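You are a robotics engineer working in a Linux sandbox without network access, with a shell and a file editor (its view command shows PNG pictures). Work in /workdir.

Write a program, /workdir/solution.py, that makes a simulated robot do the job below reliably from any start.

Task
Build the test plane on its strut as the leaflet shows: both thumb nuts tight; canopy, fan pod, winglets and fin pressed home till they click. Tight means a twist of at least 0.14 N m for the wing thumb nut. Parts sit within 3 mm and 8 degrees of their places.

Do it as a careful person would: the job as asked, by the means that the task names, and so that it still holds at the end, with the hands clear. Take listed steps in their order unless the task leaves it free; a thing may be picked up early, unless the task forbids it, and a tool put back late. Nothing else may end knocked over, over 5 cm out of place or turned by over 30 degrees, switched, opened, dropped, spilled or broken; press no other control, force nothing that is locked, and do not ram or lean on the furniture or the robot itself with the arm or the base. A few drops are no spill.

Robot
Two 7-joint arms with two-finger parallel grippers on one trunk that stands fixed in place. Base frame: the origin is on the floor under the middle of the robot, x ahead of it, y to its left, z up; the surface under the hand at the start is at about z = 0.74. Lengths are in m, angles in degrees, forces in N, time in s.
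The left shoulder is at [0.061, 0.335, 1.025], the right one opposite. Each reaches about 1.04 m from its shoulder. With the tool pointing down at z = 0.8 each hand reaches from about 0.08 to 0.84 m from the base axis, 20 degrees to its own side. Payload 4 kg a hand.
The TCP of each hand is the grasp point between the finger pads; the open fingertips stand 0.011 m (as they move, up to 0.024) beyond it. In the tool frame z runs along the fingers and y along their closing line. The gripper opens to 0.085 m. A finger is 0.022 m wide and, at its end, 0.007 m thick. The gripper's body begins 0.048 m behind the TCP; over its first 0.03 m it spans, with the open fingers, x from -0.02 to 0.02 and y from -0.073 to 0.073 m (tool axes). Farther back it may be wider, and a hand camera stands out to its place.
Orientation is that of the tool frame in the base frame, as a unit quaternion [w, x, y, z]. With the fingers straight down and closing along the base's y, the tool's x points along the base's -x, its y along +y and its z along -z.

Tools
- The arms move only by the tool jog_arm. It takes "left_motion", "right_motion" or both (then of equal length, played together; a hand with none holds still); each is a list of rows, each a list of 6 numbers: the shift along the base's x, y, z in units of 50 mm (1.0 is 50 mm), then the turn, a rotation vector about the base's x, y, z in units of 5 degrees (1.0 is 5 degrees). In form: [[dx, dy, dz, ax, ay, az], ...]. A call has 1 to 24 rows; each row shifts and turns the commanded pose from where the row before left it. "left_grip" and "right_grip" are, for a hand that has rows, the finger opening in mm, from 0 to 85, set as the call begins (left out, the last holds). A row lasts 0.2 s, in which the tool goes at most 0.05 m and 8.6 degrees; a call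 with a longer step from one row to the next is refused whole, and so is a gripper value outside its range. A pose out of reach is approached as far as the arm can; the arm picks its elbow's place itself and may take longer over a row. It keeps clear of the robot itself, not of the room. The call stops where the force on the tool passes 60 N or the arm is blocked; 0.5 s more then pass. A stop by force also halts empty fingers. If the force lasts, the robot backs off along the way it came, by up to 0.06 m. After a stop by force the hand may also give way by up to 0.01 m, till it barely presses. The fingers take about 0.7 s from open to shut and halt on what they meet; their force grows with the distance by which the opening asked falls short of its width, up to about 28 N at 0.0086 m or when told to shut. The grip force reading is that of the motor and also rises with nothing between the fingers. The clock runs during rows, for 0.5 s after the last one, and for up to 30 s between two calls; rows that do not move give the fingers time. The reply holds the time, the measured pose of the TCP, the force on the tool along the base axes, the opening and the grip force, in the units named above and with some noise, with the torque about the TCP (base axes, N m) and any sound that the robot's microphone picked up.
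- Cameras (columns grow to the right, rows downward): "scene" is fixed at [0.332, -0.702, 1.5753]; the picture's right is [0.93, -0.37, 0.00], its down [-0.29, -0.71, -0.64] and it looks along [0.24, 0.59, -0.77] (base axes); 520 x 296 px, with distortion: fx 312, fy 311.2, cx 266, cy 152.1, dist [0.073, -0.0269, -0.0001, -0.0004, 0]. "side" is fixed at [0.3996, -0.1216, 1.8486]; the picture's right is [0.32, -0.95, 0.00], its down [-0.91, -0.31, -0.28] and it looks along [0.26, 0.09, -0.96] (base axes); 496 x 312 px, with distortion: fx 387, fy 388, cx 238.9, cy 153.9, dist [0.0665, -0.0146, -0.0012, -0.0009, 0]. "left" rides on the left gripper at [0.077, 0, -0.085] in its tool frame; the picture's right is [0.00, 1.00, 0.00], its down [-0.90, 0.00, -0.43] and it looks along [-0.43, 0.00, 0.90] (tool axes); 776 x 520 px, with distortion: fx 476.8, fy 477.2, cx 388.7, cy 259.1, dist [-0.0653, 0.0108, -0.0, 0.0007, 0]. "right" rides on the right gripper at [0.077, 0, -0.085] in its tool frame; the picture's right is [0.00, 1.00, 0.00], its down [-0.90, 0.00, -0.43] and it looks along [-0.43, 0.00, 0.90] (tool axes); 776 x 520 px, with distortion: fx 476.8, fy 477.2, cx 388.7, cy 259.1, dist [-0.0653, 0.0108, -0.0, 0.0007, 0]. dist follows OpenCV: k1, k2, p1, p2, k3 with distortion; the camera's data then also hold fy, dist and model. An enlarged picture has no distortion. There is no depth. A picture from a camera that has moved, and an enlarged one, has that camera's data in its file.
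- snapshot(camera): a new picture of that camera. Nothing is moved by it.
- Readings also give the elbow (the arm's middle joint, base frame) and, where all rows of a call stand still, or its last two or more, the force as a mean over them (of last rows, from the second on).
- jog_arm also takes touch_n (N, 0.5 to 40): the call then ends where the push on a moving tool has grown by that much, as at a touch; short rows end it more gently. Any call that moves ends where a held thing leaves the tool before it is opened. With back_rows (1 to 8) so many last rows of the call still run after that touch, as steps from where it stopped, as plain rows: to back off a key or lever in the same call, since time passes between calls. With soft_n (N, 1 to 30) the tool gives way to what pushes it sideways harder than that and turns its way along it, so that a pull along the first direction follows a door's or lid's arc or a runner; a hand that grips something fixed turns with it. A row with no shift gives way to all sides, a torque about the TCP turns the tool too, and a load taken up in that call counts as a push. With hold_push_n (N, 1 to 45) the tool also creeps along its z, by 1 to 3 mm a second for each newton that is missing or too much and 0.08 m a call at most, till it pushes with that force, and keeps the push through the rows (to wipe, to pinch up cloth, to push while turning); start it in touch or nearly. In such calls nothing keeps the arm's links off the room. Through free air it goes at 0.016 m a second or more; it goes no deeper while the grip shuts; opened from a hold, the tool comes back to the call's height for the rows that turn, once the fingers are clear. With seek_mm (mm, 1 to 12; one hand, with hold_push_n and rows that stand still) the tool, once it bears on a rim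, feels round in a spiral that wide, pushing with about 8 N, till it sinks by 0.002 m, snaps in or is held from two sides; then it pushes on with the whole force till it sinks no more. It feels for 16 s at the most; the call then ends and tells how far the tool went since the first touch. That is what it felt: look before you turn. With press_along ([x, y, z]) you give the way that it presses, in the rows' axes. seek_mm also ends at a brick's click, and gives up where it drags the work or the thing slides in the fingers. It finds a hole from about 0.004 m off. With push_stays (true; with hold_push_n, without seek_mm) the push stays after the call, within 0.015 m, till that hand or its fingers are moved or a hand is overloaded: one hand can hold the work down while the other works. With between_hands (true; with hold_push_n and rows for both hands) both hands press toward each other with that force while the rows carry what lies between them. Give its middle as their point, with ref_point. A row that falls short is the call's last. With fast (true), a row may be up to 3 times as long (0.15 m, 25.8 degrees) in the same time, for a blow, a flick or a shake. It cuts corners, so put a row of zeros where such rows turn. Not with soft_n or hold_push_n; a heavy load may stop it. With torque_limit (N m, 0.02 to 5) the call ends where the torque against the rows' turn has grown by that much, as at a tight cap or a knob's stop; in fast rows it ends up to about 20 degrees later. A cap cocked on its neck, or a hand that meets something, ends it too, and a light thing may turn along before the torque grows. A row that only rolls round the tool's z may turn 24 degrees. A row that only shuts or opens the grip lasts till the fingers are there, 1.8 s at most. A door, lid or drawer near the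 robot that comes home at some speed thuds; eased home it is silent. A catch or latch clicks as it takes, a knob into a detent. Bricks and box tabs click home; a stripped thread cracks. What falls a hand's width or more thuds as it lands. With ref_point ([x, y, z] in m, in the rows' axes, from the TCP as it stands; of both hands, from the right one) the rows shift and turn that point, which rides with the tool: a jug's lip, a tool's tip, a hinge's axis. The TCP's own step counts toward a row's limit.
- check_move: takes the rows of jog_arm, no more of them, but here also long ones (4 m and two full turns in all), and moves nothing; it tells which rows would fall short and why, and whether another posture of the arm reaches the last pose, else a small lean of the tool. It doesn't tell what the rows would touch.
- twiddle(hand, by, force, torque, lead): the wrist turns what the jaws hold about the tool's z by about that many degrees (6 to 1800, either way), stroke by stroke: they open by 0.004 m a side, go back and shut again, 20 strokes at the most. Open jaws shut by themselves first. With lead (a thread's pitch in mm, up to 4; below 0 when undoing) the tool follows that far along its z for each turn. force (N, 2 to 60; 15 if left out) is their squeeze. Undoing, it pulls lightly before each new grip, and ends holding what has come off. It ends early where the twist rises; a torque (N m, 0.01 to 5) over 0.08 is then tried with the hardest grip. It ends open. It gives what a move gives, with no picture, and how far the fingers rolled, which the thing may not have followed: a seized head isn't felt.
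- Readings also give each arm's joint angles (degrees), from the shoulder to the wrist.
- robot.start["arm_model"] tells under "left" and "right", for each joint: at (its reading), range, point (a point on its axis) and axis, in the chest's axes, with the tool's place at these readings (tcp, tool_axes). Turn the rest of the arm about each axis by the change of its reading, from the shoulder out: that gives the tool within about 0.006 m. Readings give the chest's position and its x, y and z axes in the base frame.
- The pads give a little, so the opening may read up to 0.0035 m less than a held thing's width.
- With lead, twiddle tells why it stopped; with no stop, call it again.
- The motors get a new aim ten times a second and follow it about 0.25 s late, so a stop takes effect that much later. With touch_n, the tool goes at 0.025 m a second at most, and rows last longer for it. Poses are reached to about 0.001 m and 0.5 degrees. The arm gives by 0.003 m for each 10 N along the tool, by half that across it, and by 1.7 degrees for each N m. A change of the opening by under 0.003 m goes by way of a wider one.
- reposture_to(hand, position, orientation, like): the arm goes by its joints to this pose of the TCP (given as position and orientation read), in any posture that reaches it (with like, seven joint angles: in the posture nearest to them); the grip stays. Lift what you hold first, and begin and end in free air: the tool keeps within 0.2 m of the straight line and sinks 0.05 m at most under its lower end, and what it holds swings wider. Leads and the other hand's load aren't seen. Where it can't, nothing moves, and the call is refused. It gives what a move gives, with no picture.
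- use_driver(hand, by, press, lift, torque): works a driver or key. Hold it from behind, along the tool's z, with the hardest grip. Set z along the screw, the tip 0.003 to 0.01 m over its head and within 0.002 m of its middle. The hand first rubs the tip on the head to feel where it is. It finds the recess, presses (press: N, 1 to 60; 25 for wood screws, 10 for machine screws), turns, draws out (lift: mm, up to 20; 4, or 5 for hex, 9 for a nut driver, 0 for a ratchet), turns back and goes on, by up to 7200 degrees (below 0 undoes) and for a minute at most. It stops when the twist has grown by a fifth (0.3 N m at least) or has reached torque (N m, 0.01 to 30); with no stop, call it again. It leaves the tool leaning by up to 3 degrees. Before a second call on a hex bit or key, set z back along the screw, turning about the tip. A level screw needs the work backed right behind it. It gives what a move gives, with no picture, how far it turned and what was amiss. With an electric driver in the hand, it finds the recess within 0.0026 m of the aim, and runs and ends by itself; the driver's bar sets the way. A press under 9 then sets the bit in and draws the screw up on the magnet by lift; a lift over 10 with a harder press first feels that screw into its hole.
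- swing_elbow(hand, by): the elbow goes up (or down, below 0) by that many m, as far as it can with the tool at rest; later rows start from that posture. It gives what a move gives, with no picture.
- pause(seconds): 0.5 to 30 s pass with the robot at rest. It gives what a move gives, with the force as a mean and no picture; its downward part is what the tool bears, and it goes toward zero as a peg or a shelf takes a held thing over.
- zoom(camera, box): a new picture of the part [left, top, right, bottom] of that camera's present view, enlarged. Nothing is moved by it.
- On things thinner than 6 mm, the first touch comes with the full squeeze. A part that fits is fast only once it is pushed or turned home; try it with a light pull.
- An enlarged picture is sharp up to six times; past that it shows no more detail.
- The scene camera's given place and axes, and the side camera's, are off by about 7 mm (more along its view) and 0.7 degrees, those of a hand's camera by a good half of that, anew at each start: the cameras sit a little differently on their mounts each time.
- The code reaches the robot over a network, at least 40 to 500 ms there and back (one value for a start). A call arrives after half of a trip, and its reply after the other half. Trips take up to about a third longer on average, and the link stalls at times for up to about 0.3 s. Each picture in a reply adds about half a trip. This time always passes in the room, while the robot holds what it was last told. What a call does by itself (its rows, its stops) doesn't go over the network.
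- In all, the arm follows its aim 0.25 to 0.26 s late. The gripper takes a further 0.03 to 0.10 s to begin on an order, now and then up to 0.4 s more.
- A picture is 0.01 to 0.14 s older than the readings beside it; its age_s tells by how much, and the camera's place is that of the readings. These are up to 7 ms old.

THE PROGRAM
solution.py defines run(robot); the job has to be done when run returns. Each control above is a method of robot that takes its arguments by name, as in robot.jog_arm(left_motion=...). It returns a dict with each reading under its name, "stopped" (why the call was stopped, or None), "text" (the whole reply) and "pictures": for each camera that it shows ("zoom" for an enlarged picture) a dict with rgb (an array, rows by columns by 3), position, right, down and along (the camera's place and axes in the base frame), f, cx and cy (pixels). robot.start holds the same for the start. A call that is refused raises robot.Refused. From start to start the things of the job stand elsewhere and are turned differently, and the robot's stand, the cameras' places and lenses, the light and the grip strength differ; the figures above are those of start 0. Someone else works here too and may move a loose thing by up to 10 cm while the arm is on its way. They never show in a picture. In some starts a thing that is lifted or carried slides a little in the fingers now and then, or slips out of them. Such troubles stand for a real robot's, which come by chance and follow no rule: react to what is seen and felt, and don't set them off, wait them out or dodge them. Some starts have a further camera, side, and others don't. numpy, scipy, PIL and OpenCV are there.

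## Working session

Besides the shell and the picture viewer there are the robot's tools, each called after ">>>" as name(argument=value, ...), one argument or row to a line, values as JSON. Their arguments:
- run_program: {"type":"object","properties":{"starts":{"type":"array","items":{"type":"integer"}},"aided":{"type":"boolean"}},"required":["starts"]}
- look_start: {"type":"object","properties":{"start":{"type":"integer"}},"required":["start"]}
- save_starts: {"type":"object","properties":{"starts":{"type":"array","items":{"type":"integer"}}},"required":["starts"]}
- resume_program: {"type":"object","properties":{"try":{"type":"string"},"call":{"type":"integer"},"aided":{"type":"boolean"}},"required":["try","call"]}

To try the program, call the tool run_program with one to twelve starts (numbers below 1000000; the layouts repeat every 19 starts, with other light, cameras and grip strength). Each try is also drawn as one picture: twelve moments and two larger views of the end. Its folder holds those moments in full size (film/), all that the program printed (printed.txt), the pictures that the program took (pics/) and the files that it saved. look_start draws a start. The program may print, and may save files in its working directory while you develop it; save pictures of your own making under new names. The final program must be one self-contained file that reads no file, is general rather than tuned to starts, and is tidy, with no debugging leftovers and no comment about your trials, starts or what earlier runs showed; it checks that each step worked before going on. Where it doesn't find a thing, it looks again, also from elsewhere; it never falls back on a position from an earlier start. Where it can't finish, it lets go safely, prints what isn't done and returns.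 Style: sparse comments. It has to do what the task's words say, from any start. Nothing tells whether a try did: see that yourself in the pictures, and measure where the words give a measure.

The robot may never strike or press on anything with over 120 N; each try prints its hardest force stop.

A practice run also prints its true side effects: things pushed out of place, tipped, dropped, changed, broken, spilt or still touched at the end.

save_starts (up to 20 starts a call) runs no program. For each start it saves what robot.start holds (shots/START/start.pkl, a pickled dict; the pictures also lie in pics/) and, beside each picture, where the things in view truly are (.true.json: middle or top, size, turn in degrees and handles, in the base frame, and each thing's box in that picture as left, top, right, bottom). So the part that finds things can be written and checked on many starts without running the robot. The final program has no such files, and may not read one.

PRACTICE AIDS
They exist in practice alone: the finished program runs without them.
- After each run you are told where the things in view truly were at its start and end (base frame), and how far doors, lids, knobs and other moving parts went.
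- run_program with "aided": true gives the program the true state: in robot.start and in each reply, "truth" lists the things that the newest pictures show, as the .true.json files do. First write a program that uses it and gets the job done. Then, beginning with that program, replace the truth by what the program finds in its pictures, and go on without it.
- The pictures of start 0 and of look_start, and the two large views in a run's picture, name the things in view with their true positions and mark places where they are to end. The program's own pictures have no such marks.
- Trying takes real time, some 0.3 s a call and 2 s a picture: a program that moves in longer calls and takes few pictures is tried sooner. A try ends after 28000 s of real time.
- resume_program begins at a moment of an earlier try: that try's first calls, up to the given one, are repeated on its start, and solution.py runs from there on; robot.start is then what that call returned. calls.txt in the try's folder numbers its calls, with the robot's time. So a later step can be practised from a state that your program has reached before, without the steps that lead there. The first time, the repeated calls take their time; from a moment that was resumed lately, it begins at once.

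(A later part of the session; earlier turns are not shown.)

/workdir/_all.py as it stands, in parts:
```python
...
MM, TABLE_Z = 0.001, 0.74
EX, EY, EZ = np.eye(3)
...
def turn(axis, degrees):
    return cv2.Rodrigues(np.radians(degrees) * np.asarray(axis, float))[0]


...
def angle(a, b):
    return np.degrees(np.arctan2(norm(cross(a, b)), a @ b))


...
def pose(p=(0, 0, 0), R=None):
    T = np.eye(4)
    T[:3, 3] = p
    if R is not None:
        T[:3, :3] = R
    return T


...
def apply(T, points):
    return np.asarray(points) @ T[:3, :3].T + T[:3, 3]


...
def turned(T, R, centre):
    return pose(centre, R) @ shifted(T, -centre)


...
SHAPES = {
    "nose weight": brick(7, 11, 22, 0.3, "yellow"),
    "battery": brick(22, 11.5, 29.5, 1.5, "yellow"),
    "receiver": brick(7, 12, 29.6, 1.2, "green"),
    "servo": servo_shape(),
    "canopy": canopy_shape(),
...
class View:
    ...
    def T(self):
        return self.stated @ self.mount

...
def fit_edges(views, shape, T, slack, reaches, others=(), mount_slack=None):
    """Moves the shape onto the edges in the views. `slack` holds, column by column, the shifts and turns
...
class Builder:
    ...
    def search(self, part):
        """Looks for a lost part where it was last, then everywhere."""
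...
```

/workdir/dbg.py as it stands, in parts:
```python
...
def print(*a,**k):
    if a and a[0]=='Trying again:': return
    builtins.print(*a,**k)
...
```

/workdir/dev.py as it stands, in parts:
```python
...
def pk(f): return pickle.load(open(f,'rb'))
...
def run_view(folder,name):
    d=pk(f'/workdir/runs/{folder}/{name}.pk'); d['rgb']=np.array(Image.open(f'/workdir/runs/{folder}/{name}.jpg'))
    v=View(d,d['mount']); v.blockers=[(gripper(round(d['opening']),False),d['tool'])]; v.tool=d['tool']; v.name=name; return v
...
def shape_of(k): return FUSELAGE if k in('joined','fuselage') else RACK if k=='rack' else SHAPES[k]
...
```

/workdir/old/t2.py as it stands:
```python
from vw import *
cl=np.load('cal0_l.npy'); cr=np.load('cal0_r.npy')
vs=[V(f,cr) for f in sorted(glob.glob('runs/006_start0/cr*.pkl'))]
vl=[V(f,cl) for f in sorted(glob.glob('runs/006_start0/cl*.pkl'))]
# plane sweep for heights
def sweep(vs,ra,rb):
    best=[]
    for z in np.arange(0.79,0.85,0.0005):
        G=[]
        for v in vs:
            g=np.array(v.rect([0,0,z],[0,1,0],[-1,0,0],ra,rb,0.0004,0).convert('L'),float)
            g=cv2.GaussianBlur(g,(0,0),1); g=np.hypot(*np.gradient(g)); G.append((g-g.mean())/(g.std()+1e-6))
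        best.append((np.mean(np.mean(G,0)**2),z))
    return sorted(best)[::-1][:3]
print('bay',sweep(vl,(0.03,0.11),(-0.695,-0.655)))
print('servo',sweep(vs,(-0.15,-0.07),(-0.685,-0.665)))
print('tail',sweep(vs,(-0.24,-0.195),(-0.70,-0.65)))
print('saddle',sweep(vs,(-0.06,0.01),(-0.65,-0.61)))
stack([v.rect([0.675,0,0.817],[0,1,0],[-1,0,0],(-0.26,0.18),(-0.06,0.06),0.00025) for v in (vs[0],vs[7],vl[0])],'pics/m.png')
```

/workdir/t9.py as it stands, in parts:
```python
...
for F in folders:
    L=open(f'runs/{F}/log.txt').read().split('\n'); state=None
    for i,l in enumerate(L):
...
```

```bash
cd /workdir && cat src/f_plan.py
```

```text
# ---------------------------------------------------------------- planning

# The closing direction (degrees from the part's x) and its roll, the width, the middle of the grip, and a cost.
Pinch = collections.namedtuple("Pinch", "direction width middle cost roll", defaults=(0, 0))
ALL_ROUND = range(0, 180, 15)
PINCHES = {
    "nose weight": [Pinch(90, 22, (0, 0, 13)), Pinch(0, 14, (0, 0, 13), 0.1)],
    "battery": [Pinch(90, 23, (0, 0, 17)), Pinch(0, 44, (0, 0, 17), 0.2)],
    "receiver": [Pinch(90, 24, (0, 0, 17)), Pinch(0, 14, (0, 0, 17), 0.1)],
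    "servo": [Pinch(90, 11.8, (2, 0, 14)), Pinch(0, 32, (0, 0, 18), 1),
              Pinch(0, 11.8, (5.5, 0, 32), 1.2), Pinch(90, 11.8, (5.5, 0, 32), 1.2)],
    "canopy": [Pinch(90, 38, (x, 0, 11), abs(x) / 30) for x in (0, -25, 25)],
    "tailplane": [Pinch(0, 40.4, (0, y, 9), abs(y) / 24) for y in (0, 14, -14, 24, -24)],
    "wing": [Pinch(90, 18, (-2, 0, 20)), Pinch(0, 40.5, (-2.2, 0, 20), 0.4)],
    "thumb nut": [Pinch(a, 19.7, (0, 0, 12)) for a in ALL_ROUND],
    "winglet": [Pinch(90, 4, (-5, 0, 24)), Pinch(0, 22, (-10.4, 0, 27), 0.7, 23), Pinch(0, 25, (-7, 0, 19), 0.8, 23)],
    "fan pod": [Pinch(90, 30, (-2, 0, 31)), Pinch(0, 41.1, (0.5, 0, 31), 0.3)],
    "aerial": [Pinch(a, 9.8, (0, 0, 21)) for a in ALL_ROUND],
    "fin": [Pinch(90, 4, (-6, 0, 38)), Pinch(0, 29, (-8.7, 0, 45), 0.7, 14.5)],
}
# By how many degrees the closing line may be rolled and turned off a pinch when a part is only shifted.
ASKEW = {"nose weight": (10, 45), "battery": (20, 45), "receiver": (10, 45), "servo": (10, 45), "canopy": (30, 15),
         "tailplane": (0, 15), "wing": (10, 15), "thumb nut": (20, 0), "fan pod": (0, 45)}
# What may point up as a fallen part is set down on its way to standing upright, and once it has come to rest.
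SIDES = [(up, up) for up in (EX, -EX, EY, -EY)]
HALFWAY = {"nose weight": SIDES, "battery": SIDES, "receiver": SIDES, "servo": SIDES[2:], "fan pod": SIDES[2:],
           "thumb nut": [(turn(EZ, a) @ EX,) * 2 for a in range(0, 360, 30)],
           "canopy": [(turn(EY, a) @ EZ, EZ) for a in (65, -65)],
           **dict.fromkeys(PLATES, [(EY, EY), (turn(EX, -12) @ EZ, EY)])}
PAD = np.array([(s * x, 0, z) for s in (1, -1) for x, z in ((7, 9), (9.8, 7.8), (11, 5), (11, -28))]) * MM


class Place:
    """Where a part goes on its base (mm). It enters by `depth`, the pads keep `low` over the part's foot, and it
    is let go `short` of its place. A part that clicks can be pressed at the point `press`."""

    def __init__(self, kind, base, at, depth, low, short=0, spins=(0,), press=None):
        self.kind, self.base, self.T = kind, base, pose(np.array(at) * MM)
        self.depth, self.low, self.short = depth * MM, low * MM, short * MM
        self.spins, self.press, self.clicks = spins, press, press is not None


def leaflet():
    """The places in the order of the leaflet's steps."""
    either, round_ = (0, 180), range(0, 360, 30)
    tailplane = Place("tailplane", None, (TAIL_X, 0, 0), 8, 0.5)
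    wing = Place("wing", None, (STUD_X, 0, 0), 22, 10)
    return [Place("nose weight", None, (127.35, 0, -7), 12.3, 12, 2.5, either),
            Place("battery", None, (TRAY_X, 0, -13.7), 19, 17, 4, either),
            Place("receiver", None, (58.8, 0, -13.7), 19, 17, 4, either),
            *[Place("servo", None, (x, 0, -15), 15, 17.5) for x in (-56.35, -92.4)],
            Place("canopy", None, (TRAY_X, 0, 0), 16, 3, press=(0, 0, 23)),
            tailplane, wing,
            *[Place("thumb nut", None, (STUD_X, y, 9.2), 13, 3.5, 4.9, round_) for y in (STUD_Y, -STUD_Y)],
            *[Place("winglet", wing, (-4.1, y, 4.4), 6.3, 7.5, press=(-12.5, 0, 38.1)) for y in (-141.2, 141.2)],
            Place("fan pod", wing, (-2.1, 0, 12.2), 10.4, 18, press=(-2, 0, 46)),
            Place("aerial", None, (-117.5, 0, -9.6), 9.6, 12, 0, round_),
            Place("fin", tailplane, (0, 0, -7.9), 12.4, 22, press=(-12, 0, 68.5))]


class Grasp:
    """A pose of the tool in a part's frame. A grasp that is not `square` to the part only serves to shift it."""

    def __init__(self, T, width, cost, square=True):
        self.T, self.width, self.cost, self.square = T, width, cost, square

    def fitted(self, shape):
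        """The grasp centred on what lies between the pads, if they would hold that."""
        points = apply(inv(self.T), shape.skin) / MM - [0, 0, tip_beyond(self.width)]
        held, beside = (points[within(points, [-9 - m, -42, -35], [9 + m, 42, m - 1.5])] for m in (0, 3))
        if not len(held) or np.ptp(held[:, 1]) < 0.6 * self.width:
            return None
        if self.square:
            return self
        held, beside = (p[np.abs(p[:, 1]) < self.width / 2 + 12] for p in (held, beside))
        low, high = held[:, 1].min(initial=0), held[:, 1].max(initial=0)
        if not low < -2 < 2 < high or high - low < 0.6 * self.width or np.ptp(beside[:, 1]) > high - low + 2.5:
            return None
        if abs(held[held[:, 1] > high - 0.7, 2].mean() - held[held[:, 1] < low + 0.7, 2].mean()) > 0.7 * (high - low):
            return None
        shift = 0, (low + high) / 2, tip_beyond(self.width) - tip_beyond(high - low)
        return Grasp(self.T @ pose(np.array(shift) * MM), high - low, self.cost, False)


def grasps(part, ups, low=None, askew=((0, 0, 0),)):
    """The part's pinches at all leans. The pads keep off a table under each of `ups`, and over the level `low`."""
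    floors = [(up, (part.shape.corners @ up).min() + 0.7 * MM) for up in ups] + [(EZ, low)] * (low is not None)
    leans = np.array([[turn(EY, lean) @ turn(EZ, flip) @ UPRIGHT for flip in (0, 180)] for lean in range(-180, 180, 5)])
    found = []
    for (direction, width, middle, cost, own_roll), (roll, skew, slide) in itertools.product(PINCHES[part.kind], askew):
        square = not (roll or skew or slide)
        R = turn(EZ, direction - 90 + skew) @ turn(EX, own_roll + roll) @ leans[::2 - square].reshape(-1, 3, 3)
        R = R[np.all([-R[:, :, 2] @ up > np.cos(np.radians(STEEPEST)) for up, _ in floors], 0)]
        if part.kind in ROUND and square:
            R = R[np.all([np.abs(R[:, :, 1] @ up) < 0.1 for up in ups if abs(up[2]) < 0.9] + [np.ones(len(R))], 0)]
        pads = np.vstack([PAD + EY * side * (width / 2 + 11) * MM for side in (1, -1)])
        at = (middle + slide * R[:, :, 0]) * MM
        for up, level in floors * 2:
            way = up - R[:, :, 1] * (R[:, :, 1] @ up)[:, None]
            at += way * (np.maximum(level - at @ up - (up @ R @ pads.T).min(1), 0) / (way @ up))[:, None]
        at += R[:, :, 2] * (9 - tip_beyond(width)) * MM
        cost += abs(roll) / 25 + abs(skew) / 60 + abs(slide) / 15 + 0.5 * (not square)
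        body = gripper(round(width + 8)).corners.T
        clear = np.all([at @ up + (up @ R @ body).min(1) > level - 0.7 * MM for up, level in floors[:len(ups)]], 0)
        found += [Grasp(pose(p, r), width, cost, square) for p, r in zip(at[clear], R[clear])]
    return found


def stands(kind, lying):
    """What may point up as a part is next set down, and after that."""
    best = EY if kind in PLATES else EZ
    ways = [(EZ, EZ)] * (kind in ASKEW) + HALFWAY.get(kind, [])
    return [(up, landed) for up, landed in ways if up is EZ or angle(up, best) < angle(lying, best) - 30]


def steps(poses):
    """Poses along straight lines, closely spaced where the tool is low."""
    found = []
    for A, B in zip(poses, poses[1:]):
        n = int(norm(B[:3, 3] - A[:3, 3]) / (9 * MM if A[2, 3] < poses[0][2, 3] + 0.022 else 18 * MM)) + 1
        found += [shifted(A, (B - A)[:3, 3] * i / n) for i in range(1, n + 1)]
    return found


class Way:
    """Poses of the tool from a part outwards, with the opening of the fingers."""

    def __init__(self, poses, opening, cost):
        self.poses, self.opening, self.cost = poses, opening, cost


class Space:
    """The room that the things leave for a hand and its load."""
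    ROOMY = 5 * MM

    def __init__(self, things, floor):
        self.points = np.vstack([apply(T, shape.skin) for shape, T in things])
        self.floor = floor

    def gap(self, poses, shape, least, on_floor):
        """The least gap of the shape at poses that differ by shifts; the search ends once it is under `least`."""
        gap, R = self.ROOMY, poses[0][:3, :3]
        sample = shape.sample @ R.T
        if on_floor is not None and any(self.floor.gap_under(sample + T[:3, 3]) < on_floor for T in poses):
            return -1
        points, shifts = self.points @ R, np.array([T[:3, 3] for T in poses]) @ R
        first, last = shifts.min(0), shifts.max(0)
        points = points[within(points, shape.corners.min(0) + first - gap, shape.corners.max(0) + last + gap)]
        for solid in shape.solids:
            low, high = solid.corners.min(0), solid.corners.max(0)
            swept = points[within(points, low + first - gap, high + last + gap)]
            for shift in shifts if len(swept) else ():
                near = swept[within(swept, low + shift - gap, high + shift + gap)] - shift
                gap = np.min((near @ solid.planes[:, :3].T + solid.planes[:, 3]).max(1), initial=gap)
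                if gap < least:
                    return gap
        return gap

    def cramp(self, gap):
        return (1 - gap / self.ROOMY) ** 2

    def open_way(self, hand, T, width, extras):
        """How open fingers get to and from a pose."""
        back, best = -T[:3, 2], None
        routes = [[0.07 * back]]
        if back[2] < 0.99:
            aside = unit(back * [1, 1, 0])
            routes += [[0.07 * EZ], [0.07 * aside + 4 * MM * EZ], [0.02 * back, 0.06 * aside + 0.03 * back],
                       [0.01 * back, 0.15 * aside + 0.01 * back]]
        if self.gap([T], gripper(round(width)), 0.2 * MM, 0.2 * MM) < 0.2 * MM:
            return None
        for (i, extra), (j, route) in itertools.product(enumerate(extras), enumerate(routes)):
            cost, opening = 0.3 * i + 0.1 * j, round(width + extra)
            if best is None or cost < best.cost:
                poses = [T, shifted(T, route[0] * 0.025 / norm(route[0]))] + [shifted(T, shift) for shift in route]
                poses = [T] + [hand.within_reach(P) for P in poses[1 + (len(route) > 1):]]
                gap = self.gap([T, *steps(poses + [hand.overhead(poses[-1])])], gripper(opening), 1 * MM, 0)
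                if gap >= 1 * MM and (best is None or cost + self.cramp(gap) < best.cost):
                    best = Way(poses, opening, cost + self.cramp(gap))
        return best

    def laden_way(self, hand, T, grasp, shape, depth):
        """How a held part gets clear: straight up, or a little up and then aside."""
        rise = max(depth, 3 * MM) + 4 * MM
        routes = [[(rise + 0.012) * EZ]]
        if not depth:
            sides = sorted((turn(EZ, a) @ EX for a in range(0, 360, 30)), key=lambda side: side @ T[:3, 2])
            routes += [[z * EZ, z * EZ + far * side] for far in (0.04, 0.08) for z in (0.02, 8 * MM) for side in sides]
            routes += [[4 * MM * EZ, 4 * MM * EZ + 0.15 * side] for side in sides[:3]]
        for i, route in enumerate(routes):
            poses = [T] + [shifted(T, shift) for shift in route]
            if min(map(hand.spare, poses)) < 4 * MM:
                continue
            path = steps(poses + [hand.overhead(poses[-1])])
            clear = [P @ inv(grasp.T) for P in path if P[2, 3] > poses[1][2, 3] - (1e-6 if i else 0.012)]
            gap = self.gap(clear, shape, 1.5 * MM, 0 if i else None)
            if gap >= 1.5 * MM:
                gap = min(gap + 2 * MM, self.gap(path, gripper(round(grasp.width)), 1 * MM, 0))
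                if gap >= 1 * MM:
                    return Way(poses, grasp.width, 0.4 * (i > 0) + 0.5 * self.cramp(gap))
        return None

    def visit(self, hand, grasp, shape, T, depth=0.0, extras=(14, 8)):
        """The ways with open and with laden fingers for a part that stands at T."""
        empty = self.open_way(hand, T @ grasp.T, grasp.width, extras)
        laden = empty and self.laden_way(hand, T @ grasp.T, grasp, shape, depth)
        return laden and (empty, laden)


class Move:
    """One hand takes a part to `goal`, a place or a spot on the mat. Without a grasp, it drags the part there."""

    def __init__(self, hand, grasp, pick, goal, put, cost, offset=None):
        self.hand, self.grasp, self.pick, self.goal, self.put, self.offset = hand, grasp, pick, goal, put, offset
        self.cost, self.landing = cost + sum(way.cost for way in pick + put), goal


class Planner:
    def __init__(self, scene, hands):
        self.scene, self.hands = scene, hands

    def space(self, part, without=(), extra=()):
        return Space(self.scene.things([part, *without]) + list(extra), self.scene.floor)

    def endings(self, part, place, up):
        """The grasps with which the arms can bring the part to its place, with the turn it then has there."""
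        seat = shifted(self.scene.seat(place), place.short * EZ)
        choice, found = [g for g in grasps(part, [up], place.low) if g.cost < 1], []
        for hand, spin in itertools.product(self.hands, place.spins) if choice else ():
            offset = pose(R=turn(EZ, spin))
            goal = seat @ offset
            costs = hand.strain(goal @ np.array([g.T for g in choice]))
            found += [(cost + g.cost, hand, g, offset, goal) for cost, g in zip(costs, choice) if cost < np.inf]
        return sorted(found, key=lambda ending: ending[0])

    def rated(self, options, T):
        """(cost, hand, grasp, ...) tuples, in order of cost once the strain of taking the part at T is added."""
        found = []
        for hand in self.hands:
            own = [option for option in options if option[1] is hand]
            costs = hand.strain(T @ np.array([option[2].T for option in own])) if own else ()
            found += [(option[0] + cost, *option[1:]) for option, cost in zip(own, costs) if cost < np.inf]
        return sorted(found, key=lambda option: option[0])

    def direct(self, part, T, place, space, endings):
        """The best single carry from T to the place, if there is one."""
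        best, limit, picks = None, np.inf, {}
        for cost, hand, grasp, offset, goal in self.rated(endings, T):
            if cost >= limit:
                break
            if (hand, grasp) not in picks:
                picks[hand, grasp] = grasp.fitted(part.shape) and space.visit(hand, grasp, part.shape, T, part.depth)
            pick = picks[hand, grasp]
            put = pick and space.visit(hand, grasp, part.shape, goal, place.depth - place.short + 3 * MM, (8,))
            if put:
                move = Move(hand, grasp, pick, goal, put, cost, offset)
                if move.cost < limit:
                    best, limit = move, move.cost - 0.1
        return best

    def picks(self, part, space, up, most=6):
        """The best ways of lifting the part that let it be set down again with `up` upwards."""
        roll, skew = ASKEW.get(part.kind, (0, 0))
        ups, found = [part.T[2, :3]] + [up] * int(angle(part.T[2, :3], up) > 30), []
        ways = sorted(itertools.product(range(-roll, roll + 1, 10), range(-skew, skew + 1, 15), (0, 6, -6)), key=any)
        for askew in ways[:1], ways[1:] * (len(ups) == 1):
            options = [(g.cost + angle(g.T[:3, 2], -up) / 100, hand, g)
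                       for g in grasps(part, ups, None, askew) for hand in self.hands]
            for cost, hand, grasp in self.rated(options, part.T):
                if len(found) >= most and cost > min(pick[0] for pick in found):
                    break
                grasp = grasp.fitted(part.shape)
                pick = grasp and space.visit(hand, grasp, part.shape, part.T)
                if pick:
                    found.append((cost + pick[0].cost + pick[1].cost, hand, grasp, pick))
            if min((pick[0] for pick in found), default=9) < 1:
                break
        return sorted(found, key=lambda pick: pick[0])[:most]

    def spots(self, part, hand, towards):
        """Roomy spots on the mat in easy reach of the hand, those nearest to a point first."""
        floor = self.scene.floor
        room = floor.room(self.scene.things([part]) + self.scene.planned())[::5, ::5].ravel()
        points = floor.points[::5, ::5].reshape(-1, 3)
        need = 0.035 + min(part.shape.radius, 0.05)
        cost = norm(points - towards) + 4 * np.maximum(need + 0.03 - room, 0)
        cost[(room < need - 0.015) | (np.abs(norm(points[:, :2] - hand.shoulder[:2]) - 0.54) > 0.2)] = np.inf
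        for _ in range(8):
            if cost.min() < np.inf:
                point = points[cost.argmin()]
                cost[norm(points - point) < 0.05] = np.inf
                yield point

    def placings(self, part, space, hand, grasp, carried, landed, spots, onward):
        """Poses at the spots to set the part down in, with their ways; those first that ease the onward grasps."""
        options = []
        for i, point in enumerate(spots):
            goals = np.array([part.shape.resting(carried, yaw, point) for yaw in range(0, 360, 30)])
            for goal, strain in zip(goals, hand.strain(goals @ grasp.T)):
                if strain < np.inf:
                    later = self.rated(onward, part.shape.landed(goal, landed))
                    options.append((strain + (later[0][0] if later else 9) + i / 30, goal))
        for _, goal in sorted(options, key=lambda option: option[0])[:8]:
            put = space.visit(hand, grasp, part.shape, goal, extras=(14,))
            if put:
                yield goal, put

    def turn_costs(self, part, T, space, turns, spots):
        """The costs of those among the easiest turnings of the part, from T, for which there is room."""
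        for cost, hand, grasp, up, landed in self.rated(turns, T)[:6]:
            if space.visit(hand, grasp, part.shape, T):
                if any(self.placings(part, space, hand, grasp, up, landed, spots[hand], ())):
                    yield cost

    def relay(self, part, place, without=()):
        """A carry to a spot on the mat from which the part gets to its place, or at least nearer to that."""
        space, later = self.space(part, without), self.space(part, without, self.scene.planned(place))
        lying, fallback, towards = part.T[2, :3], None, np.r_[0.5, self.scene.seat(place)[1, 3] / 2, TABLE_Z]
        spots = {hand: list(self.spots(part, hand, towards)) for hand in self.hands}
        # Shifting a fallen part as it lies is the last resort, but comes first off the plane or after a miss.
        ways, plain_first = stands(part.kind, lying), part.missed != (part.T[2, 3] > TABLE_Z + 0.07)
        if angle(lying, EZ) > 30:
            ways.insert(0 if plain_first else len(ways), (lying, max(part.stances, key=lambda up: up @ lying)))
        for up, landed in ways:
            picks = [] if fallback and (plain_first or up is lying) else self.picks(part, space, up)
            endings = picks and self.endings(part, place, landed)
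            turns = [(3 + g.cost, hand, g, *stand) for stand in stands(part.kind, landed) if picks and landed is not EZ
                     for g in grasps(part, [landed, stand[0]]) for hand in self.hands]
            for onward, (cost, hand, grasp, pick) in itertools.product(filter(None, (endings[:60], turns)), picks):
                carried = up if grasp.square else lying
                for goal, put in self.placings(part, space, hand, grasp, carried, landed, spots[hand], onward):
                    move = Move(hand, grasp, pick, goal, put, cost - pick[0].cost - pick[1].cost)
                    move.landing = part.shape.landed(goal, landed)
                    if onward is turns:
                        more = next(self.turn_costs(part, move.landing, later, turns, spots), None)
                    else:
                        last = self.direct(part, move.landing, place, later, endings)
                        more = last and last.cost
                    if more is not None:
                        move.cost += more
                        return move
                    if angle(lying, landed) > 30 or norm(goal[:3, 3] - part.T[:3, 3]) > 0.1:
                        fallback = fallback or move
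        if fallback:
            fallback.cost += 9
        return fallback

    def pulls(self, part, space):
        """The best shifts of the part over the mat, out to where there is more room, after their costs."""
        floor, found = self.scene.floor, []
        room = floor.room(self.scene.things([part]))
        for far, yaw in itertools.product((0.04, 0.07, 0.1), range(0, 360, 20)):
            pull = turn(EZ, yaw) @ EX * far
            path = [shifted(part.T, pull * u + 2 * MM * EZ) for u in np.linspace(0.15, 1, 10)]
            if space.gap(path, part.shape, 0, 0) >= 0:
                easy = min(abs(norm((part.centre + pull - hand.shoulder)[:2]) - 0.54) for hand in self.hands)
                gain = 40 * min(room[floor.cell(part.centre + pull)], 0.06) - 10 * part.on_edge * pull @ part.T[:3, 2]
                found.append((8 * (far + easy) - gain, pull))
        return sorted(found, key=lambda rated: rated[0])[:24]

    def touches(self, part, pull):
        """Where fingertips can start to shift the part, behind it or on top: a cost, the point and its way."""
        skin = apply(part.T, part.shape.skin)
        top = skin[skin[:, 2] > skin[:, 2].max() - 1.5 * MM]
        for far, side in (0, EX), (0.5, EX), (0.5, -EX), (0.5, EY), (0.5, -EY):
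            yield 1.2 + far, top.mean(0) + far * (top[(top @ side).argmax()] - top.mean(0)) + 3 * MM * EZ, pull
        way, side = unit(pull), unit(cross(EZ, pull))
        along, across = (skin - part.centre) @ way, (skin - part.centre) @ side
        for share in (0, 0.45, -0.45) * (not part.on_edge):
            aside = share * across.max()
            point = part.centre + aside * side + (along[np.abs(across - aside) < 8 * MM].min() - 0.022) * way
            yield abs(share), np.r_[point[:2], TABLE_Z + 1.5 * MM], pull + 0.012 * way

    def drag(self, part):
        """A shift of the part with the shut fingers."""
        space, whole, fingers, turns = self.space(part), self.space(None), gripper(0), []
        for lean, yaw, spin in itertools.product(range(0, 61, 15), range(0, 360, 20), range(0, 360, 60)):
            R = turn(EZ, yaw) @ turn(EY, lean) @ turn(EZ, spin) @ UPRIGHT
            corners = fingers.corners @ R.T
            tip = corners[corners[:, 2] < corners[:, 2].min() + 0.5 * MM].mean(0)
            if (lean or not spin) and norm(tip) < 0.03:
                turns.append(pose(-tip, R))
        options, ways = [], {}
        for (cost, pull), hand in itertools.product(self.pulls(part, space), self.hands):
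            for more, point, stroke in self.touches(part, pull):
                starts, ends = (pose(at) @ np.array(turns) for at in (point, point + stroke))
                costs = cost + more + np.maximum(hand.strain(starts), hand.strain(ends))
                options += [(*option, hand, pull) for option in zip(costs, starts, ends) if option[0] < np.inf]
        best = None
        for cost, start, end, hand, pull in sorted(options, key=lambda option: option[0]):
            if best and cost > best.cost - 0.2:
                break
            key = hand, start.tobytes()
            way = ways[key] = ways[key] if key in ways else whole.open_way(hand, start, 0, (0,))
            free = way and space.gap(steps([start, end]), fingers, 1 * MM, 0) >= 1 * MM
            out = free and space.open_way(hand, end, 0, (0,))
            if out and (not best or cost + way.cost + out.cost < best.cost):
                best = Move(hand, None, (way,), shifted(part.T, pull), (out,), cost)
        return best

    def next_move(self, part, place, without=()):
        endings = self.endings(part, place, part.T[2, :3])
        move = self.direct(part, part.T, place, self.space(part, without), endings)
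        if (move is None or move.cost > 2) and not part.depth:
            relay = self.relay(part, place, without)
            if relay and (move is None or relay.cost + 0.7 < move.cost):
                return relay
        return move

    def place_for(self, part):
        return next(p for p in self.scene.places if p.kind == part.kind and p not in self.scene.filled)

    def loose(self, point, radius):
        """The parts that lie within a radius of a point, the nearest first."""
        gaps = [(norm(apply(p.T, p.shape.sample)[:, :2] - point[:2]).min(), p) for p in self.scene.parts
                if p.T is not None and not p.mounted and not p.depth]
        return [p for gap, p in sorted(gaps, key=lambda pair: pair[0]) if gap < radius]

    def clearing(self, part, place):
        """A part to be shifted first, with its move: one that the mounted part would shut in."""
        seat = self.scene.seat(place)
        outline = apply(seat, part.shape.sample)
        for other in self.loose(seat[:3, 3], part.shape.radius + 0.09) if part.kind in PROPPED else ():
            if other is not part and norm(outline[:, :2] - other.centre[:2]).min() < 0.09:
                upright = angle(other.T[:3, 2], EZ) < 30
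                then = upright and self.picks(other, self.space(other, [part], [(part.shape, seat)]), EZ, 1)
                now = then and self.picks(other, self.space(other), EZ, 1)
                if then and then[0][0] < max([0.8] + [pick[0] + 0.4 for pick in now]):
                    continue
                move = self.relay(other, self.place_for(other)) or (not then and self.drag(other))
                if move:
                    return other, move
        return None

    def choose(self, place):
        """The part to be moved next for this place, with its move."""
        parts = [p for p in self.scene.parts if p.kind == place.kind and p.T is not None and not p.mounted]
        moves = [(part, move) for part in parts for move in [self.next_move(part, place)] if move]
        if moves:
            part, move = min(moves, key=lambda pair: pair[1].cost)
            return (move.offset is not None and self.clearing(part, place)) or (part, move)
        for part in parts:
            for other in self.loose(part.centre, part.shape.radius + 0.08):
                if other is not part and self.next_move(part, place, [other]):
                    move = self.relay(other, self.place_for(other))
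                    if move:
                        return other, move
        return next(((part, move) for part in parts if not part.depth for move in [self.drag(part)] if move), None)
```

```bash
cd /workdir && cat t7.py dev.py | head -150; grep -n "ident" dbg.py
```

```text
from t2 import *
import warnings; warnings.simplefilter('ignore')
F='041_start85'
sc,hands,pl=setup(F,291)
d=pk(f'runs/{F}/'+[f for f in sorted(os.listdir('runs/'+F)) if f.startswith('ident')][0])
p=sc.parts[d['index']]; p.T=d['T']; print(p.kind,desc(p.T)); p.missed=False
for i in range(4):
    c=pl.choose(pl.place_for(p)); show(c)
    if c[1].offset is not None: break
    p.T=c[1].landing
import os; os.environ['OMP_NUM_THREADS']=os.environ['OPENBLAS_NUM_THREADS']='1'
import glob,pickle,sys,time
from PIL import Image, ImageDraw
def load(upto='z'):
    g={}
    src=''.join(open(f).read() for f in sorted(glob.glob('/workdir/src/*.py')) if f.split('/')[-1][0]<=upto)
    (not os.path.exists('/workdir/_all.py') or open('/workdir/_all.py').read()!=src) and open('/workdir/_all.py','w').write(src)
load()
from _all import *
def pk(f): return pickle.load(open(f,'rb'))
def overlay(view,items,crop=True,size=600,others=(),gain=1.3):
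    pts=[]
    for shape,T in items:
        s=shape.seen_edges(apply(inv(T),view.T[:3,3])); X=apply(T,shape.at[s]); X=X[~view.hidden(X,others)]
        pts.append(view.project(X))
    pts=np.vstack(pts)
    if crop and len(pts): lo=np.maximum(pts.min(0)-12,0).astype(int); hi=np.minimum(pts.max(0)+12,view.size).astype(int)
    else: lo=np.zeros(2,int); hi=view.size
    sc=size/max(hi-lo)
    im=Image.fromarray(np.clip(view.rgb[lo[1]:hi[1],lo[0]:hi[0]]*float(gain),0,255).astype(np.uint8)).resize(tuple(((hi-lo)*sc).astype(int)),Image.BICUBIC)
    d=ImageDraw.Draw(im)
    for p in (pts-lo+0.5)*sc-0.5: d.rectangle([p[0]-0.5,p[1]-0.5,p[0]+0.5,p[1]+0.5],fill=(255,0,255))
    return im
def stack(ims,out='/workdir/pics/m.png',cols=3):
    W=max(i.width for i in ims); rows=[ims[i:i+cols] for i in range(0,len(ims),cols)]
    im=Image.new('RGB',(max(sum(i.width for i in r) for r in rows),sum(max(i.height for i in r) for r in rows))); y=0
    for r in rows:
        x=0
        for i in r: im.paste(i,(x,y)); x+=i.width
        y+=max(i.height for i in r)
    im.save(out)
def desc(T): return f"{np.round(T[:3,3]*1000,2)} ypr {np.round(Rotation.from_matrix(T[:3,:3]).as_euler('ZYX',degrees=True),2)}"
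def rect(view,T,ra,rb,res=0.1,grid=5,gain=1.3):
    """picture rectified on the xy plane of pose T (mm)"""
    A=np.arange(ra[0],ra[1],res); B=np.arange(rb[1],rb[0],-res)
    X=np.stack(np.broadcast_arrays(A[None,:],B[:,None],0.),-1)*MM
    uv=view.project(apply(T,X)).astype(np.float32)
    im=Image.fromarray(np.clip(cv2.remap(view.rgb,uv[...,0],uv[...,1],cv2.INTER_CUBIC)*gain,0,255).astype(np.uint8))
    d=ImageDraw.Draw(im)
    for g in np.arange(np.ceil(ra[0]/grid),ra[1]/grid)*grid:
        x=(g-ra[0])/res; d.text((x-3,0),f'{g:.0f}',fill=(255,255,0))
        for h in np.arange(np.ceil(rb[0]/grid),rb[1]/grid)*grid:
            y=(rb[1]-h)/res; d.line([x-2,y,x+2,y],fill=(255,0,255)); d.line([x,y-2,x,y+2],fill=(255,0,255))
    for h in np.arange(np.ceil(rb[0]/grid),rb[1]/grid)*grid: d.text((0,(rb[1]-h)/res-5),f'{h:.0f}',fill=(255,255,0))
    return im
def fit_dims(build,P,groups,reach=1.0,free=None,prior=1.5):
    """one Gauss-Newton step on the dimensions P; groups: (views,T)"""
    from scipy.spatial import cKDTree
    shape=build(**P); keys=[k for k in P if free is None or k in free]
    D=[]
    for k in keys:
        s2=build(**{**P,k:P[k]+0.02})
        key=lambda s:np.c_[s.at*1000,3*np.abs(s.along),2*(s.n1+s.n2)]
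        j=cKDTree(key(s2)).query(key(shape))[1]
        d=(s2.at[j]-shape.at); d-=s2.along[j]*(d*s2.along[j]).sum(1)[:,None]; d/=0.02
        d[norm(d)>3*MM]=0; D.append(d)
    rows=[]; n=len(keys); ng=len(groups)
    for gi,(views,T,slack) in enumerate(groups):
        for v in views:
            e=find_edges(v,shape,T,reach*MM)
            if e is None: continue
            J=np.stack([((v.project(e["at"]+1e-4*a)-e["pixels"])*e["normal"]).sum(1) for a in np.eye(3)],1)/1e-4/e['scale']
            A=np.zeros((len(J),n+6*ng))
            A[:,:n]=np.stack([((d[e['seen']]@T[:3,:3].T)*J).sum(1) for d in D],1)*prior
            A[:,n+6*gi:n+6*gi+6]=np.c_[J,np.cross(e['at']-T[:3,3],J)]*slack
            rows.append(np.c_[A,e['offset']/e['scale'],e['strength']])
    rows=np.vstack(rows); A,r,s=rows[:,:-2],rows[:,-2],rows[:,-1]; step=np.zeros(A.shape[1])
    for width in np.array([.8,.5,.35,.3,.3])*reach*MM:
        w=s/(1+((r-A@step)/width)**2)**2/(0.5*MM)**2
        step=np.linalg.solve(A.T@(A*w[:,None])+np.eye(len(step)),A.T@(w*r))
    return {**P,**{k:round(float(P[k]+prior*step[i]),2) for i,k in enumerate(keys)}}
def fingers(pic):
    R=Rotation.from_quat(np.roll(pic['quat'],-1)).as_matrix()
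    return [(FING,pose(pic['tcp'],R))]
FING=Shape([box(15,(39,60),(-60,14)),box(15,(-60,-39),(-60,14))])
import json
NAMES={'nose weight':'nose weight','flight battery':'battery','receiver':'receiver','tail servo':'servo','main wing':'wing','tailplane':'tailplane','aerial':'aerial','canopy':'canopy','fan pod':'fan pod','tail fin':'fin','wing thumb nut':'thumb nut','winglet':'winglet'}
def load_views(folder,pat='*'):
    mounts={'left':np.eye(4),'right':np.eye(4)}; V={}
    for f in sorted(glob.glob(f'{folder}/{pat}.pkl')):
        n=f.split('/')[-1][:-4]
        if not n.startswith(('left','right')): continue
        d=pk(f); v=View(d,mounts[n.split('_')[0]]); v.tool=d['tool']; v.blockers=[(gripper(round(d['opening']),False),d['tool'])]; V[n]=v
    return V
def true_things(s):
    best=[]
    for f in glob.glob(f'/workdir/shots/{s%19}/pics/*.true.json'):
        t=json.load(open(f))['things']
        if len(t)>len(best): best=t
    out=[]
    for t in best:
        if t['name'] in NAMES:
            n=NAMES[t['name']]; R=turn(EZ,t['yaw']+180); out.append((n,pose(np.array(t['centre'])-R@SHAPES[n].middle,R),t['tilt']))
    fin=[t for t in best if 'fin' in t['name']][0]['centre']
    return out,pose([fin[0]+0.04,fin[1]+0.278,0.82],turn(EZ,90))
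def run_view(folder,name):
    d=pk(f'/workdir/runs/{folder}/{name}.pk'); d['rgb']=np.array(Image.open(f'/workdir/runs/{folder}/{name}.jpg'))
    v=View(d,d['mount']); v.blockers=[(gripper(round(d['opening']),False),d['tool'])]; v.tool=d['tool']; v.name=name; return v
def run_fits(folder,name): return [f for f in pk(f'/workdir/runs/{folder}/fits.pk') if f[0]==name]
def shape_of(k): return FUSELAGE if k in('joined','fuselage') else RACK if k=='rack' else SHAPES[k]
def survey_of(folder):
    st=pk(sorted(glob.glob(f'/workdir/runs/{folder}/state*.pk'))[0]); first=int(sorted(glob.glob(f'/workdir/runs/{folder}/state*.pk'))[0][-6:-3]); V=[]
    for f in sorted(glob.glob(f'/workdir/runs/{folder}/v*.pk')):
        n=f.split('/')[-1][:-3]
        if int(n[1:])<=first:
            v=run_view(folder,n); m,o,_=st['hands'][pk(f)['side']=='right']; v.mount=m; v.stated=shifted(v.stated,-o); V.append(v)
    return st,V
def scene_of(st):
    sc=Scene(st['plane'],leaflet()); sc.rack=st['rack']
    sc.floor=Floor([],[]); sc.floor.bare=st['floor'][0]; sc.floor.top=np.where(st['floor'][1]<0.745,TABLE_Z,st['floor'][1].astype(float))
    for p,x in zip(sc.parts,st['parts']): p.__dict__.update(x)
    sc.filled={sc.places[i]:sc.parts[j] for i,j in st['filled'].items()}; return sc
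61:_id=Scene.identify
62:def identify(self,part,point,views):
64:    pickle.dump(dict(kind=part.kind,index=self.parts.index(part),point=point,guesses=gs,views=[v.name for v in views],T=part.T,things=[(kind_of(s),P) for s,P in self.things([part])]),open(f'ident{NC[0]:03d}.pk','wb'))
67:Scene.identify=identify
```

```bash
cd /workdir && cat > t11.py <<'EOF'
from dev import *
import re
import warnings; warnings.simplefilter('ignore')
for f in sorted(glob.glob('runs/0[34]*/ident*.pk')):
    try: d=pk(f)
    except Exception: continue
    if d['kind']!='fan pod' or d['T'] is None or 'things' not in d: continue
    F=f.split('/')[1]; n=int(f.split('ident')[1][:-3])
    log=open(f'runs/{F}/log.txt').read()
    i=log.find(f'#{n} '); m=re.search(r'== FOUND fan pod.*',log[i:]).group(0)
    views=[run_view(F,v) for v in d['views']]
    others=[(shape_of(k),P) for k,P in d['things']]
    sh=SHAPES['fan pod']; T=d['T']
    res=[]
    t=time.time()
    for a in range(0,360,10):
        S=T@turned(pose(),turn(EX,a),np.array([0,0,31*MM]))
        if apply(S,sh.corners)[:,2].min()<TABLE_Z-3*MM: continue
        fit=fit_edges(views,sh,S,[1e-3]*3+[0.1]*3,[2,1.5,1,0.7],others)
        res.append((fit.count*(fit.score-0.55),angle(fit.T[:3,2],EZ),fit.score,fit.count,a))
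    res.sort(reverse=True)
    print(F,n,'was',round(angle(T[:3,2],EZ)),m[m.find('true'):],f'{time.time()-t:.1f}s')
    print('    ',[(round(r[0]),round(r[1]),round(r[2],2),r[3],r[4]) for r in res[:5]], 'at0',[(round(r[0]),round(r[2],2),r[3]) for r in res if r[4]==0])
EOF
python3 t11.py
```

```text
036_start59 581 was 64 true ([0.511, -0.007, 0.751], -32.0, 65) 0.9s
     [(147, 64, np.float64(0.88), 448, 0), (140, 64, np.float64(0.87), 434, 10), (85, 64, np.float64(0.74), 444, 230), (70, 82, np.float64(0.7), 483, 20), (47, 91, np.float64(0.64), 493, 30)] at0 [(147, np.float64(0.88), 448)]
038_start74 411 was 1 true ([0.757, -0.447, 0.763], -8.0, 0) 1.1s
     [(89, 1, np.float64(0.85), 296, 0), (83, 9, np.float64(0.83), 300, 10), (83, 6, np.float64(0.82), 301, 350), (64, 19, np.float64(0.75), 321, 340), (59, 21, np.float64(0.74), 311, 20)] at0 [(89, np.float64(0.85), 296)]
038_start80 357 was 131 true ([0.581, -0.068, 0.76], -82.0, 135) 0.9s
     [(143, 131, np.float64(0.85), 478, 0), (96, 127, np.float64(0.76), 467, 10), (90, 101, np.float64(0.77), 417, 30), (82, 83, np.float64(0.75), 409, 50), (80, 70, np.float64(0.75), 399, 60)] at0 [(143, np.float64(0.85), 478)]
038_start80 547 was 132 true ([0.581, -0.068, 0.76], -82.0, 135) 0.9s
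     [(152, 132, np.float64(0.83), 551, 0), (129, 127, np.float64(0.79), 550, 10), (128, 136, np.float64(0.78), 547, 350), (86, 100, np.float64(0.73), 488, 30), (84, 93, np.float64(0.73), 466, 40)] at0 [(152, np.float64(0.83), 551)]
038_start80 558 was 132 true ([0.581, -0.068, 0.76], -82.0, 135) 0.9s
     [(152, 132, np.float64(0.83), 549, 0), (132, 136, np.float64(0.79), 546, 350), (127, 127, np.float64(0.78), 548, 10), (85, 100, np.float64(0.72), 491, 30), (84, 92, np.float64(0.73), 468, 40)] at0 [(152, np.float64(0.83), 549)]
038_start80 569 was 132 true ([0.581, -0.068, 0.76], -82.0, 135) 1.0s
     [(134, 132, np.float64(0.79), 547, 0), (126, 136, np.float64(0.78), 551, 350), (109, 127, np.float64(0.75), 547, 10), (73, 100, np.float64(0.7), 485, 30), (56, 94, np.float64(0.66), 491, 40)] at0 [(134, np.float64(0.79), 547)]
038_start80 580 was 132 true ([0.581, -0.068, 0.76], -82.0, 135) 1.0s
     [(140, 131, np.float64(0.8), 552, 0), (129, 136, np.float64(0.79), 546, 350), (113, 127, np.float64(0.76), 549, 10), (81, 93, np.float64(0.72), 468, 40), (75, 99, np.float64(0.7), 490, 30)] at0 [(140, np.float64(0.8), 552)]
038_start80 591 was 132 true ([0.581, -0.068, 0.76], -82.0, 135) 1.0s
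     [(142, 131, np.float64(0.81), 548, 0), (124, 136, np.float64(0.78), 546, 350), (115, 127, np.float64(0.76), 546, 10), (77, 92, np.float64(0.72), 468, 40), (75, 98, np.float64(0.7), 492, 30)] at0 [(142, np.float64(0.81), 548)]
043_start106 422 was 68 true ([0.463, -0.077, 0.752], 179.0, 75) 0.8s
     [(144, 73, np.float64(0.92), 388, 350), (113, 66, np.float64(0.87), 353, 0), (87, 83, np.float64(0.76), 406, 340), (71, 60, np.float64(0.76), 340, 130), (64, 106, np.float64(0.71), 406, 320)] at0 [(113, np.float64(0.87), 353)]
043_start106 471 was 74 true ([0.53, 0.01, 0.752], 149.0, 75) 1.0s
     [(158, 74, np.float64(0.92), 429, 0), (135, 60, np.float64(0.9), 388, 350), (116, 83, np.float64(0.81), 446, 10), (81, 95, np.float64(0.73), 459, 20), (78, 101, np.float64(0.72), 457, 30)] at0 [(158, np.float64(0.92), 429)]
044_start102 1048 was 4 true ([0.672, -0.108, 0.852], -90.0, 49) 1.4s
     [(138, 48, np.float64(0.86), 441, 50), (122, 34, np.float64(0.86), 391, 40), (121, 26, np.float64(0.9), 346, 30), (120, 6, np.float64(0.91), 334, 10), (119, 25, np.float64(0.91), 334, 340)] at0 [(118, np.float64(0.9), 333)]
044_start102 1166 was 11 true ([0.67, -0.104, 0.852], -90.0, 45) 1.3s
     [(130, 44, np.float64(0.85), 433, 60), (127, 44, np.float64(0.84), 432, 50), (117, 8, np.float64(0.9), 334, 20), (117, 22, np.float64(0.9), 334, 350), (114, 9, np.float64(0.9), 331, 0)] at0 [(114, np.float64(0.9), 331)]
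044_start102 1230 was 2 true ([0.669, -0.111, 0.852], -90.0, 45) 1.4s
     [(144, 44, np.float64(0.88), 438, 40), (127, 30, np.float64(0.88), 386, 30), (125, 23, np.float64(0.91), 348, 20), (121, 2, np.float64(0.91), 332, 0), (121, 28, np.float64(0.91), 336, 330)] at0 [(121, np.float64(0.91), 332)]
044_start102 691 was 25 true ([0.561, -0.105, 0.838], -170.0, 63) 1.2s
     [(111, 57, np.float64(0.91), 311, 30), (103, 61, np.float64(0.88), 308, 40), (94, 45, np.float64(0.89), 277, 20), (90, 24, np.float64(0.9), 258, 0), (89, 7, np.float64(0.9), 255, 330)] at0 [(90, np.float64(0.9), 258)]
044_start102 759 was 2 true ([0.67, -0.106, 0.852], -90.0, 45) 1.3s
     [(144, 43, np.float64(0.88), 438, 40), (126, 30, np.float64(0.88), 382, 30), (122, 23, np.float64(0.9), 348, 20), (122, 28, np.float64(0.9), 347, 330), (121, 45, np.float64(0.83), 438, 50)] at0 [(118, np.float64(0.9), 332)]
044_start102 824 was 22 true ([0.67, -0.108, 0.852], -90.0, 45) 1.3s
     [(146, 44, np.float64(0.89), 436, 70), (127, 28, np.float64(0.9), 369, 50), (126, 30, np.float64(0.91), 349, 350), (121, 22, np.float64(0.91), 333, 0), (121, 8, np.float64(0.91), 333, 30)] at0 [(121, np.float64(0.91), 333)]
044_start102 896 was 6 true ([0.661, -0.108, 0.85], -90.0, 30) 1.4s
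     [(94, 37, np.float64(0.78), 405, 30), (85, 15, np.float64(0.8), 337, 340), (85, 6, np.float64(0.8), 337, 0), (85, 24, np.float64(0.8), 337, 330), (85, 36, np.float64(0.8), 336, 320)] at0 [(85, np.float64(0.8), 337)]
044_start111 399 was 68 true ([0.42, -0.044, 0.752], 171.0, 75) 0.8s
     [(138, 73, np.float64(0.9), 394, 10), (121, 67, np.float64(0.88), 370, 0), (87, 83, np.float64(0.76), 408, 20), (56, 105, np.float64(0.69), 405, 40), (54, 61, np.float64(0.72), 322, 230)] at0 [(121, np.float64(0.88), 370)]
```

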